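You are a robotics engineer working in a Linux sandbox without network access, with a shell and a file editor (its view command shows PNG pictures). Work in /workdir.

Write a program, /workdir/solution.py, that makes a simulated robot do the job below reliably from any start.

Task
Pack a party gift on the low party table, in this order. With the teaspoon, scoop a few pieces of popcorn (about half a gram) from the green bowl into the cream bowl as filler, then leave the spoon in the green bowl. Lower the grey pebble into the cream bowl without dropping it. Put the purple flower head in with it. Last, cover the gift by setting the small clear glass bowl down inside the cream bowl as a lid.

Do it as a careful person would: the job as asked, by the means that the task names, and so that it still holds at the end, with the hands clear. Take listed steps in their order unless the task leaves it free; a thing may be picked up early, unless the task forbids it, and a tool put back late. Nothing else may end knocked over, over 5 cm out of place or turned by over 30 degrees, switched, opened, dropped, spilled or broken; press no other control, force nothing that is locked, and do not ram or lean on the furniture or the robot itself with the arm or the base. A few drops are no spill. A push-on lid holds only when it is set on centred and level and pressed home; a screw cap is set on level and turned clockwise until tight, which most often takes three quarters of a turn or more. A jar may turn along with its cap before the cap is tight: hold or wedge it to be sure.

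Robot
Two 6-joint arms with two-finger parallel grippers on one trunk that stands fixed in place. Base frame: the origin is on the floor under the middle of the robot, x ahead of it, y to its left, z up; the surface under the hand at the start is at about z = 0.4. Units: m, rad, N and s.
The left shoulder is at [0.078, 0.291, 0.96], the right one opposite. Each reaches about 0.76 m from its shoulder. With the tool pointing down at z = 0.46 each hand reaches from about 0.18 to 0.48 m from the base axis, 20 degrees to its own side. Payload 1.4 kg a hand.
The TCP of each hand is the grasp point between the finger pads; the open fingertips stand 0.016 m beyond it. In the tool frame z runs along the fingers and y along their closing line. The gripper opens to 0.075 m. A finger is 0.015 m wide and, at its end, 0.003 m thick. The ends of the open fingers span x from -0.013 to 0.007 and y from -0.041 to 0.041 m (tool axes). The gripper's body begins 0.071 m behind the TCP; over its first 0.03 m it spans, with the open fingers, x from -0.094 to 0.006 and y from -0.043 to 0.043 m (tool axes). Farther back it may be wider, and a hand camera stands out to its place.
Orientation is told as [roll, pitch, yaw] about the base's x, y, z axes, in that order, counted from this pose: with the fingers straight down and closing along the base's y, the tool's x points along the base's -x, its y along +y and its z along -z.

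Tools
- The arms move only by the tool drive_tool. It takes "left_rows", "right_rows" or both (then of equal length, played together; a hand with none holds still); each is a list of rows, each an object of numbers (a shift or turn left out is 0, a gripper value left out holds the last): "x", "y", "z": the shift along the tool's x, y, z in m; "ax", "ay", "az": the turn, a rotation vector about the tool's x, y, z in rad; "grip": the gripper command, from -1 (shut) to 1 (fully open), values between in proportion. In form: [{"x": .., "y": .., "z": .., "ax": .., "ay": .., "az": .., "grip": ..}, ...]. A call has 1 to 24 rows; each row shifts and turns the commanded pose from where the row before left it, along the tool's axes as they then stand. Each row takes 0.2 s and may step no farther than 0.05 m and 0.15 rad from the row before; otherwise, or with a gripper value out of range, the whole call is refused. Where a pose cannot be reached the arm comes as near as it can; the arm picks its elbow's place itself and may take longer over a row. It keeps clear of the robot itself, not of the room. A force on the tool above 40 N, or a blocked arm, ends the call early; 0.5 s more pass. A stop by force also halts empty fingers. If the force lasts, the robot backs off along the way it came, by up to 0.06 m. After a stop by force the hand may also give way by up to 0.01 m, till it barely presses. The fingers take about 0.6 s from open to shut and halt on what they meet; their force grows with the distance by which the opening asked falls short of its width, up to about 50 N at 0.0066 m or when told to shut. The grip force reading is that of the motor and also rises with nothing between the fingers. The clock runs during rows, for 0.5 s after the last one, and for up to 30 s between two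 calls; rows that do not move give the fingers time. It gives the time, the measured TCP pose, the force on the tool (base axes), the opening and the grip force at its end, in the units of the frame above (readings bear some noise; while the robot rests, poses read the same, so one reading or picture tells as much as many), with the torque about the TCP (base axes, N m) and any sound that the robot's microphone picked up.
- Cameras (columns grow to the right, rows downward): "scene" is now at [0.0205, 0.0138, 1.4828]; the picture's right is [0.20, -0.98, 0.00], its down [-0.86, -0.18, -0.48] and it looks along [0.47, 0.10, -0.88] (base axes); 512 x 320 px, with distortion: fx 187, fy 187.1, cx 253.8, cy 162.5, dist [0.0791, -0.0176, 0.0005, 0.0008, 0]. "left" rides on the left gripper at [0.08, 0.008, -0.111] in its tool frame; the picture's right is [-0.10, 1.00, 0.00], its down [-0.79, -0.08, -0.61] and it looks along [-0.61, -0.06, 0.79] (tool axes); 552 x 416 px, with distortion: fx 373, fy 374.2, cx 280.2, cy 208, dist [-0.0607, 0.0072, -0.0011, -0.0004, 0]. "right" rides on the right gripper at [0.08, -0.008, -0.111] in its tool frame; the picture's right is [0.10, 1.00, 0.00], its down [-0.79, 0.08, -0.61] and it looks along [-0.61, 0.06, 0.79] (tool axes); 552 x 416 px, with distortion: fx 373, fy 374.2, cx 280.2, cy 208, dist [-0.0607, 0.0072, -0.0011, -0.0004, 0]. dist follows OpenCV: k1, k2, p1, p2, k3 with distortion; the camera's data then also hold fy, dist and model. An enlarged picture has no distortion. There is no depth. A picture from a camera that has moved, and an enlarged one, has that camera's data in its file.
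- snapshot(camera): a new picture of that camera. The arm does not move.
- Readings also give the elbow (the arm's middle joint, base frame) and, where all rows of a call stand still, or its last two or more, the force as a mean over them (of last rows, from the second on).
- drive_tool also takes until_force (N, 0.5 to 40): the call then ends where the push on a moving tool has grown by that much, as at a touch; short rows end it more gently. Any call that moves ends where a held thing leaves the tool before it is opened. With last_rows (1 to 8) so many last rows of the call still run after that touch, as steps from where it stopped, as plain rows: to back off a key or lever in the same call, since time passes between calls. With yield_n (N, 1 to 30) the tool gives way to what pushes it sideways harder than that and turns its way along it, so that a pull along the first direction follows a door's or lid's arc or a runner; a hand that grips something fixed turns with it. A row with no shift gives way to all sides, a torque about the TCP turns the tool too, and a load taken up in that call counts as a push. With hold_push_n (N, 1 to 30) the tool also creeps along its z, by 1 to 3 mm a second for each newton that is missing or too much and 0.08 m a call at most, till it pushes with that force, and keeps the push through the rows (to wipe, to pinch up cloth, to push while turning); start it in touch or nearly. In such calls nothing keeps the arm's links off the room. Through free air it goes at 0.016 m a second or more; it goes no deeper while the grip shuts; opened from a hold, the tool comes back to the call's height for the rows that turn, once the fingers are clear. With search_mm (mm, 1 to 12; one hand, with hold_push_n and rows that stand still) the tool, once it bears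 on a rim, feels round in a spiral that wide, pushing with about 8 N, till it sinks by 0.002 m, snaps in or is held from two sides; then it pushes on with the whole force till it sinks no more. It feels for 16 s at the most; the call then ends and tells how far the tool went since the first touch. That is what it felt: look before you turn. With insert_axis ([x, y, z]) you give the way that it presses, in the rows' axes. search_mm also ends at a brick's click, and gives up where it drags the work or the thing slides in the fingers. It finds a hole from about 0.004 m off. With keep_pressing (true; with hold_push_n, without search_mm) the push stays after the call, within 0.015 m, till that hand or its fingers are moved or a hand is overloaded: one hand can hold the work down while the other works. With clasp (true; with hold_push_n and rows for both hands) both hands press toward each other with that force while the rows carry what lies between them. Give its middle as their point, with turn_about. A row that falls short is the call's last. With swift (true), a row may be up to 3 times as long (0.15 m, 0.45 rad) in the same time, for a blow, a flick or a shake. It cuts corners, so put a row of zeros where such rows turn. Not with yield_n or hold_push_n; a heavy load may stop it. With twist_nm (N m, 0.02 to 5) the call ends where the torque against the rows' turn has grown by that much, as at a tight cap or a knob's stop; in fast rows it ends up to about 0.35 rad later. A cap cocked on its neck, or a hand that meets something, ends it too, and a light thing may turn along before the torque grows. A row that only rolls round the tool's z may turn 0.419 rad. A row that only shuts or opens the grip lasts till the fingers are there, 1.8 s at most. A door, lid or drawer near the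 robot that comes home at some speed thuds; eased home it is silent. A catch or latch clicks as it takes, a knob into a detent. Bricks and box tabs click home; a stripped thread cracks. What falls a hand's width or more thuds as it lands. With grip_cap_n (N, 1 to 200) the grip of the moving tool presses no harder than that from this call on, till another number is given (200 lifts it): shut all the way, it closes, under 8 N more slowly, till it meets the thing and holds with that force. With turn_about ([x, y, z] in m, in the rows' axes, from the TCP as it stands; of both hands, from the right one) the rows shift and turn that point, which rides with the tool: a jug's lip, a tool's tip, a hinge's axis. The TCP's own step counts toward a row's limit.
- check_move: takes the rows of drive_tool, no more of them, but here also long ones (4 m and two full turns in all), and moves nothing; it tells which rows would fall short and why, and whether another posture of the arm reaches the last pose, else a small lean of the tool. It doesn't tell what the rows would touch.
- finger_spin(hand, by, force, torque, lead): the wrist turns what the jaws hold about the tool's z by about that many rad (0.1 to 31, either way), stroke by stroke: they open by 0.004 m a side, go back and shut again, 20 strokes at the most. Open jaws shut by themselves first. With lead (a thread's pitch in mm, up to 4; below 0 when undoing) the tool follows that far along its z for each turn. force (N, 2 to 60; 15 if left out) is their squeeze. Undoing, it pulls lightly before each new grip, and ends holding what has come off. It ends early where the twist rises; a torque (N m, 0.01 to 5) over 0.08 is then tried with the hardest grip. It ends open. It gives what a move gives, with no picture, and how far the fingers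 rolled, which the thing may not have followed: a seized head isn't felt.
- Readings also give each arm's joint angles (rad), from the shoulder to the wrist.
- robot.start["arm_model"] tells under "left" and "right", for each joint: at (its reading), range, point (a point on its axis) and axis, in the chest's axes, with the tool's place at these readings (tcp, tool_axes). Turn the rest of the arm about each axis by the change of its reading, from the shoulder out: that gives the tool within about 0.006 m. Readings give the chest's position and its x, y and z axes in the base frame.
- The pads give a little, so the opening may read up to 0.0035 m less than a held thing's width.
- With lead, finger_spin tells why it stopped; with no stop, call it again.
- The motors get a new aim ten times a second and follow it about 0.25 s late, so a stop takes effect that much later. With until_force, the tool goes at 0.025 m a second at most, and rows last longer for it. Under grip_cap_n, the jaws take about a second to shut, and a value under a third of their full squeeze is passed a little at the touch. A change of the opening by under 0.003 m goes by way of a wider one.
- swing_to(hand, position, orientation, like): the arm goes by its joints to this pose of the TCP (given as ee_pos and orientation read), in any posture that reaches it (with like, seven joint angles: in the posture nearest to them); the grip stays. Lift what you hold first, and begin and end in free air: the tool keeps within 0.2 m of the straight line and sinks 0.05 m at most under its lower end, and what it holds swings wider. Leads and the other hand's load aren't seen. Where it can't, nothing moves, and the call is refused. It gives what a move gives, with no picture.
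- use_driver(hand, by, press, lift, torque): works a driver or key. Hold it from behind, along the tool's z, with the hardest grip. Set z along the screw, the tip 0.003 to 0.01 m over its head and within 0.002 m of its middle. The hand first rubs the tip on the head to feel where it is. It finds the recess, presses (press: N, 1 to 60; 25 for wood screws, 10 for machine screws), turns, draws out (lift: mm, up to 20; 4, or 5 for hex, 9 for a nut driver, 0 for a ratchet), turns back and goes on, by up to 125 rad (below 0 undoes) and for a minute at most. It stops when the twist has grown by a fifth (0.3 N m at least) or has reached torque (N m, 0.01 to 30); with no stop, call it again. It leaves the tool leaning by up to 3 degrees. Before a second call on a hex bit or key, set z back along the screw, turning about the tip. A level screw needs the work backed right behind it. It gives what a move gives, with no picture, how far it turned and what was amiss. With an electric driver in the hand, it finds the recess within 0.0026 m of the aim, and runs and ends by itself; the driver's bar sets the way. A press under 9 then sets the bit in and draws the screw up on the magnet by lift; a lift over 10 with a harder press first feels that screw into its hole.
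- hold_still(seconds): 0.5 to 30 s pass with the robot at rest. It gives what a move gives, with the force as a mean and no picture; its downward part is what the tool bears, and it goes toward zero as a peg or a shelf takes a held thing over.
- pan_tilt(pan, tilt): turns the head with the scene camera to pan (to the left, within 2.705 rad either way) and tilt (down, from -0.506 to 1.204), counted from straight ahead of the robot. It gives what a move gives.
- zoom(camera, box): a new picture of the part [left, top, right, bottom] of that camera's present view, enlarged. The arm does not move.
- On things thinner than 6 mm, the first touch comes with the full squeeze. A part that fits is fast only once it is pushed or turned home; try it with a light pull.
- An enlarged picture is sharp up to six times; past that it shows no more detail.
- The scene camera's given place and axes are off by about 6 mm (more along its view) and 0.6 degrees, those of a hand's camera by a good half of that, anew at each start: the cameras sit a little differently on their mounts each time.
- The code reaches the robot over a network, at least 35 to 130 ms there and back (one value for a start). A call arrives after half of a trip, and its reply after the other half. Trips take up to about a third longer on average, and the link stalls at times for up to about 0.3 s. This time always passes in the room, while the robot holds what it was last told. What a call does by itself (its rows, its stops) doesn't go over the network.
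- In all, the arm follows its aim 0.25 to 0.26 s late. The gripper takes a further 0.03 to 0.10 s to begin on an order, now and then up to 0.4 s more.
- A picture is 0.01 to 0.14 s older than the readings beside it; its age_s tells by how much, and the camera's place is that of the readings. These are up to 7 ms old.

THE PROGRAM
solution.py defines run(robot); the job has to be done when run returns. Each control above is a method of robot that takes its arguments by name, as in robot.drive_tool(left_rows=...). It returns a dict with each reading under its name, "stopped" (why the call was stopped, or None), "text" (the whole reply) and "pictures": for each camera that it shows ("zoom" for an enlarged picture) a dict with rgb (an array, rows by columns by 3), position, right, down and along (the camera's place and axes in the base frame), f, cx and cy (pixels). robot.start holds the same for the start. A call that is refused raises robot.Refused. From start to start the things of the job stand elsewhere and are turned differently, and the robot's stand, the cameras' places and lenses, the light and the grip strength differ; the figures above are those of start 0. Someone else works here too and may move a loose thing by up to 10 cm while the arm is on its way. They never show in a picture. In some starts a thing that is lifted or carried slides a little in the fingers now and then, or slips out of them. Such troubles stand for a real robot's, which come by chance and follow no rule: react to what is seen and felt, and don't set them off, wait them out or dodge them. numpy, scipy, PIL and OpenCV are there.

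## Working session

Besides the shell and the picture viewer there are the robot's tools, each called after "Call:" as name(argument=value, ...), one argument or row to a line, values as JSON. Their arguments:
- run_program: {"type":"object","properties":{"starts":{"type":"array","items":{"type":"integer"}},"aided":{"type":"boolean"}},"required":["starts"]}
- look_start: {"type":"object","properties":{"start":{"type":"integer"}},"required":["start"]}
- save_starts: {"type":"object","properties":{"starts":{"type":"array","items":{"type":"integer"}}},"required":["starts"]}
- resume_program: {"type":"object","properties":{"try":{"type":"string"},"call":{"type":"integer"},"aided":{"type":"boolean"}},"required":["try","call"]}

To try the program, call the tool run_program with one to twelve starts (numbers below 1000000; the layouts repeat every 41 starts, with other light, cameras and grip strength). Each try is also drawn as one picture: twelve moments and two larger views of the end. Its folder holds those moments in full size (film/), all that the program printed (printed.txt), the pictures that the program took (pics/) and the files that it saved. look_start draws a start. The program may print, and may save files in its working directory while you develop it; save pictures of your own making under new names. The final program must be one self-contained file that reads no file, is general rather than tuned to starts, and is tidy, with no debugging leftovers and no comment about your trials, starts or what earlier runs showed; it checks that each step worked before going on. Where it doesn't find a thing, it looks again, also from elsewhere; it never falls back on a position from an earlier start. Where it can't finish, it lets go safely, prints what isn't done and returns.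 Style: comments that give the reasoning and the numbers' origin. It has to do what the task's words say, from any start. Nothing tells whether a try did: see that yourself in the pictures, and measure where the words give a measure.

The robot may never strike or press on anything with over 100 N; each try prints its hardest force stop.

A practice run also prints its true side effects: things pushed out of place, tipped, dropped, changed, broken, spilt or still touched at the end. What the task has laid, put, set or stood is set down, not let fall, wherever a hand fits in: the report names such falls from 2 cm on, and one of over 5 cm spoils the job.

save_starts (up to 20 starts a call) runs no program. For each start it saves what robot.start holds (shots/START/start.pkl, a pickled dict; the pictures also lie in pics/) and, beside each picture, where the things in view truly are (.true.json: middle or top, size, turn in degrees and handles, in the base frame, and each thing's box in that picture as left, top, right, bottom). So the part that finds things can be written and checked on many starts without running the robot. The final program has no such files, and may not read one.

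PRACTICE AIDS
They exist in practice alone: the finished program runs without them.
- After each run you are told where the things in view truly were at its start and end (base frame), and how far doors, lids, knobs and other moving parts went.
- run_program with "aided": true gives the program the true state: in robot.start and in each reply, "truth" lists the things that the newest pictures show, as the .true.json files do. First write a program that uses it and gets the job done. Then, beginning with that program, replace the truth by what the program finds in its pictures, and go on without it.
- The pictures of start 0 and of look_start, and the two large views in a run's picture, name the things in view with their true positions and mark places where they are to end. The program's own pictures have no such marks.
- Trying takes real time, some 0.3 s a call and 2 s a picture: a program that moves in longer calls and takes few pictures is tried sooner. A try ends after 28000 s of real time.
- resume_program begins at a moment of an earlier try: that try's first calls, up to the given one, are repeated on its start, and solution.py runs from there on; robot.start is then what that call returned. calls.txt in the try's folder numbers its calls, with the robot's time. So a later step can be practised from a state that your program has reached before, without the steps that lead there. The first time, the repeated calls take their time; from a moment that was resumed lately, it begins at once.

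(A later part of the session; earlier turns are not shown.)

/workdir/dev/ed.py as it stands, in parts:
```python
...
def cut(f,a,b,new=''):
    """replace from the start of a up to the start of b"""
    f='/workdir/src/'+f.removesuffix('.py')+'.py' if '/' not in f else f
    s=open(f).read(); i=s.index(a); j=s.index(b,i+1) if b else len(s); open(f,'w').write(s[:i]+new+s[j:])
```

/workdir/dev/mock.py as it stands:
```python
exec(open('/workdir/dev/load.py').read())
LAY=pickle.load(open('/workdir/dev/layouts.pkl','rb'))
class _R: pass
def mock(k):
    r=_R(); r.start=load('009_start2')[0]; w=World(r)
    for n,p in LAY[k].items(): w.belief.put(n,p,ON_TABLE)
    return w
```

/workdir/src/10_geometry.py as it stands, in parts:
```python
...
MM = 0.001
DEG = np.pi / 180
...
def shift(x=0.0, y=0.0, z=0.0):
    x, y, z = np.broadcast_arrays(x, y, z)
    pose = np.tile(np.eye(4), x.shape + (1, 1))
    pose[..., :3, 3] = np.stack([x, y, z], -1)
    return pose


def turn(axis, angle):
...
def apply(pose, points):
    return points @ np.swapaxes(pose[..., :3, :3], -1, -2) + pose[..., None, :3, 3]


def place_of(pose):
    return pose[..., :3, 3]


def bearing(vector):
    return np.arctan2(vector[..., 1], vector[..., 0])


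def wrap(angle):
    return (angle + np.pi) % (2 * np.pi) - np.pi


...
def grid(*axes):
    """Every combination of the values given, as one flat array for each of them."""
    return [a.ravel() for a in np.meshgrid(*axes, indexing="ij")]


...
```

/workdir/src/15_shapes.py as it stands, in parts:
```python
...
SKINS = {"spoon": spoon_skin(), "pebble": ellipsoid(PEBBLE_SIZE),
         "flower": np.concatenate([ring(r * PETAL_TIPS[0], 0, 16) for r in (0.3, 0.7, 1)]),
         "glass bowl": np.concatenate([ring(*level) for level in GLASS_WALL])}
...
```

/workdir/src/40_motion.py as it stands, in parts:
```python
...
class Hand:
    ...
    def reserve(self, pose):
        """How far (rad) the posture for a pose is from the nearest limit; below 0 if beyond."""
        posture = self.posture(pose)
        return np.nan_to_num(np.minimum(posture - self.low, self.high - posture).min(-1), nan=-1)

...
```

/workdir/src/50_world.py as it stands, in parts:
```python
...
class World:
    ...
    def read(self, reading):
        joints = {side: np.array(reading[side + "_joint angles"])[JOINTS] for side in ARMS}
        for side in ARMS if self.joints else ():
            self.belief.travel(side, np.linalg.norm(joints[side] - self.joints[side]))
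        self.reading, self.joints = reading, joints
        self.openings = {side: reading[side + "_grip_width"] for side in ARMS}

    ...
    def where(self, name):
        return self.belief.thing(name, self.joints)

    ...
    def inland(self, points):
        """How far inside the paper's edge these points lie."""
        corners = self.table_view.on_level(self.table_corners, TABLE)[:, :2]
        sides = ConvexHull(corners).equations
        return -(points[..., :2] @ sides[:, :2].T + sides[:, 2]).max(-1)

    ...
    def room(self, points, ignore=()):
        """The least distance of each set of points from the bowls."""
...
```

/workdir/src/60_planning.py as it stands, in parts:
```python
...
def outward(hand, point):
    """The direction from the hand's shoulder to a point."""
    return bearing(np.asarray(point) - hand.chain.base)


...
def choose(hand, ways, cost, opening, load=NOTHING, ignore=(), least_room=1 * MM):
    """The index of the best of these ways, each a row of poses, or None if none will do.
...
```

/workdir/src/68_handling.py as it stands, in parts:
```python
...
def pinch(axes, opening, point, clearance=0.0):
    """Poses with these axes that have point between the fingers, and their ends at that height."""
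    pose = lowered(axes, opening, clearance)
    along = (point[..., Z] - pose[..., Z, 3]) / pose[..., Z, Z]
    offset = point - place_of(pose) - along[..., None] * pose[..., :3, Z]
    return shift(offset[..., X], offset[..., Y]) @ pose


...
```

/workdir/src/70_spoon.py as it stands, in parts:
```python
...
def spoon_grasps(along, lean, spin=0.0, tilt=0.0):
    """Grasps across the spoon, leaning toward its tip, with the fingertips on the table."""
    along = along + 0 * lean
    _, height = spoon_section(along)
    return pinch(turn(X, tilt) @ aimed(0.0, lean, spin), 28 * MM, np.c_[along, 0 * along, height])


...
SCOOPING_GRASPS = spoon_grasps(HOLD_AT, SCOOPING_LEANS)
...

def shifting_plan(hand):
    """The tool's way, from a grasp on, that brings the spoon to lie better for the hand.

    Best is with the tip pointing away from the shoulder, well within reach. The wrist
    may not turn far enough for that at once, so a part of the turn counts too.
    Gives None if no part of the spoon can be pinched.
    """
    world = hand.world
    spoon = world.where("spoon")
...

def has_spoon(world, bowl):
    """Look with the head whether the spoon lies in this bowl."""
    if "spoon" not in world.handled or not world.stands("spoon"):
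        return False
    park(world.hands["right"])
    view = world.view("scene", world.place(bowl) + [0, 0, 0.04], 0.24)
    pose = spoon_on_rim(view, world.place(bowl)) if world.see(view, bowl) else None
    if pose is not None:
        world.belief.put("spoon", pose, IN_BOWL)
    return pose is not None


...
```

```bash
cd /workdir && cat dev/ed.py && python3 - <<'E'
exec(open('/workdir/dev/ed.py').read())
cut('70_spoon','def shifting_plan(hand):','def has_spoon(world, bowl):','''def moves_to_go(hand, poses, grasps):
    """For these poses of the spoon, how many more moves (3 at most) it takes till it can scoop.

    One move leads from a pose to another if the arm reaches the same grasp in both.
    """
    poses = shift(z=-5 * MM) @ poses[:, None]
    pinchable = hand.reserve(poses @ grasps) > 0.03
    arrived, count = hand.reserve(poses @ SCOOPING_GRASPS[1:4]).max(-1) > 0.05, 0
    for _ in range(3):
        count = count + ~arrived
        arrived = arrived | pinchable @ pinchable[arrived].any(0)
    return count


def shifting_plan(hand):
    """The tool's way, from a grasp on, that brings the spoon to lie better for the hand.

    Best is with the tip pointing away from the shoulder, well within reach. The wrist
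    may not turn far enough for that at once, so a move toward it counts too.
    Gives None if no part of the spoon can be pinched.
    """
    world = hand.world
    spoon = world.where("spoon")
    radius, aside, swing = grid(np.arange(0.38, 0.49, 0.025), np.arange(-0.2, 0.21, 0.05),
                                np.arange(-200, 201, 20) * DEG)
    way = outward(hand, place_of(spoon)) + aside
    step = hand.chain.base[:2] + radius[:, None] * np.c_[np.cos(way), np.sin(way)] - spoon[:2, 3]
    part, length = np.linspace(0, 1, 7), np.linalg.norm(step, axis=1)
    moves = shift(step[:, :1] * part, step[:, 1:] * part) @ spoon @ turn(Z, swing[:, None] * part)
    points = apply(moves, SKINS["spoon"][::4])
    # 45 mm beside the spoon are for the hand that takes it again.
    free = ((world.inland(points[:, -1]).min(-1) > 15 * MM) & (world.room(points).min(-1) > 10 * MM)
            & (world.room(points[:, -1] + [0, 0, 0.05]) > 45 * MM)
            & ((abs(swing) > 0) | (length > 20 * MM)))
    askew = abs(wrap(bearing(moves[:, -1, :3, X]) - way))
    move_cost = (0.2 * askew + 0.1 * abs(swing) + 4 * length)[free]

    along, lean, spin, tilt = grid(
        MM * np.array([-42, -15, 0, 12, 47]), np.arange(-45, 46, 15) * DEG, [0, np.pi],
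        np.array([-14, 0, 14]) * DEG)
    grasps = spoon_grasps(along, lean, spin, tilt)
    to_go = moves_to_go(hand, moves[free, -1], grasps[tilt == 0])
    move_cost += 3 * to_go + (to_go > 0) * (askew + 10 * radius)[free]
    # The handle's end is too thin, and the cup too wide, for a tilted pinch.
    usable = ((tilt == 0) | (abs(along) < 20 * MM)) & (
        hand.reserve(shift(z=-5 * MM) @ spoon @ grasps) > 0)
    grasp_cost = 2 * abs(tilt) + 0.3 * abs(lean) + 12 * abs(along)
    ways = (moves[free, None] @ grasps[usable, None]).reshape(-1, len(part), 4, 4)
    best = choose(hand, ways, (move_cost[:, None] + grasp_cost[usable]).ravel(), 50 * MM)
    return None if best is None else ways[best]


''')
E
grep -n "def has_spoon" src/70_spoon.py; time OMP_NUM_THREADS=1 python3 dev/turnsim.py 8
```

```text
def sub(f,a,b,n=1):
    f='/workdir/src/'+f.removesuffix('.py')+'.py' if '/' not in f else f
    s=open(f).read(); assert a in s,(f,a); open(f,'w').write(s.replace(a,b,n))
def cut(f,a,b,new=''):
    """replace from the start of a up to the start of b"""
    f='/workdir/src/'+f.removesuffix('.py')+'.py' if '/' not in f else f
    s=open(f).read(); i=s.index(a); j=s.index(b,i+1) if b else len(s); open(f,'w').write(s[:i]+new+s[j:])
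124:def has_spoon(world, bowl):
[120 155  33   8   4] max s 2.6
15 2 4 654,-280@178 draw 616,-282@179 draw 572,-289@179 435,-275@121 437,-274@42
15 3 4 642,-197@-65 draw 605,-199@-63 draw 561,-213@-64 draw 517,-222@-65 488,-231@-10
15 4 4 640,-212@121 draw 603,-220@118 draw 559,-225@116 draw 516,-229@116 513,-254@57
18 2 4 635,-271@108 draw 595,-273@107 draw 558,-279@105 draw 515,-278@102 512,-278@20
real	0m31.456s
user	0m57.756s
sys	0m2.956s
```

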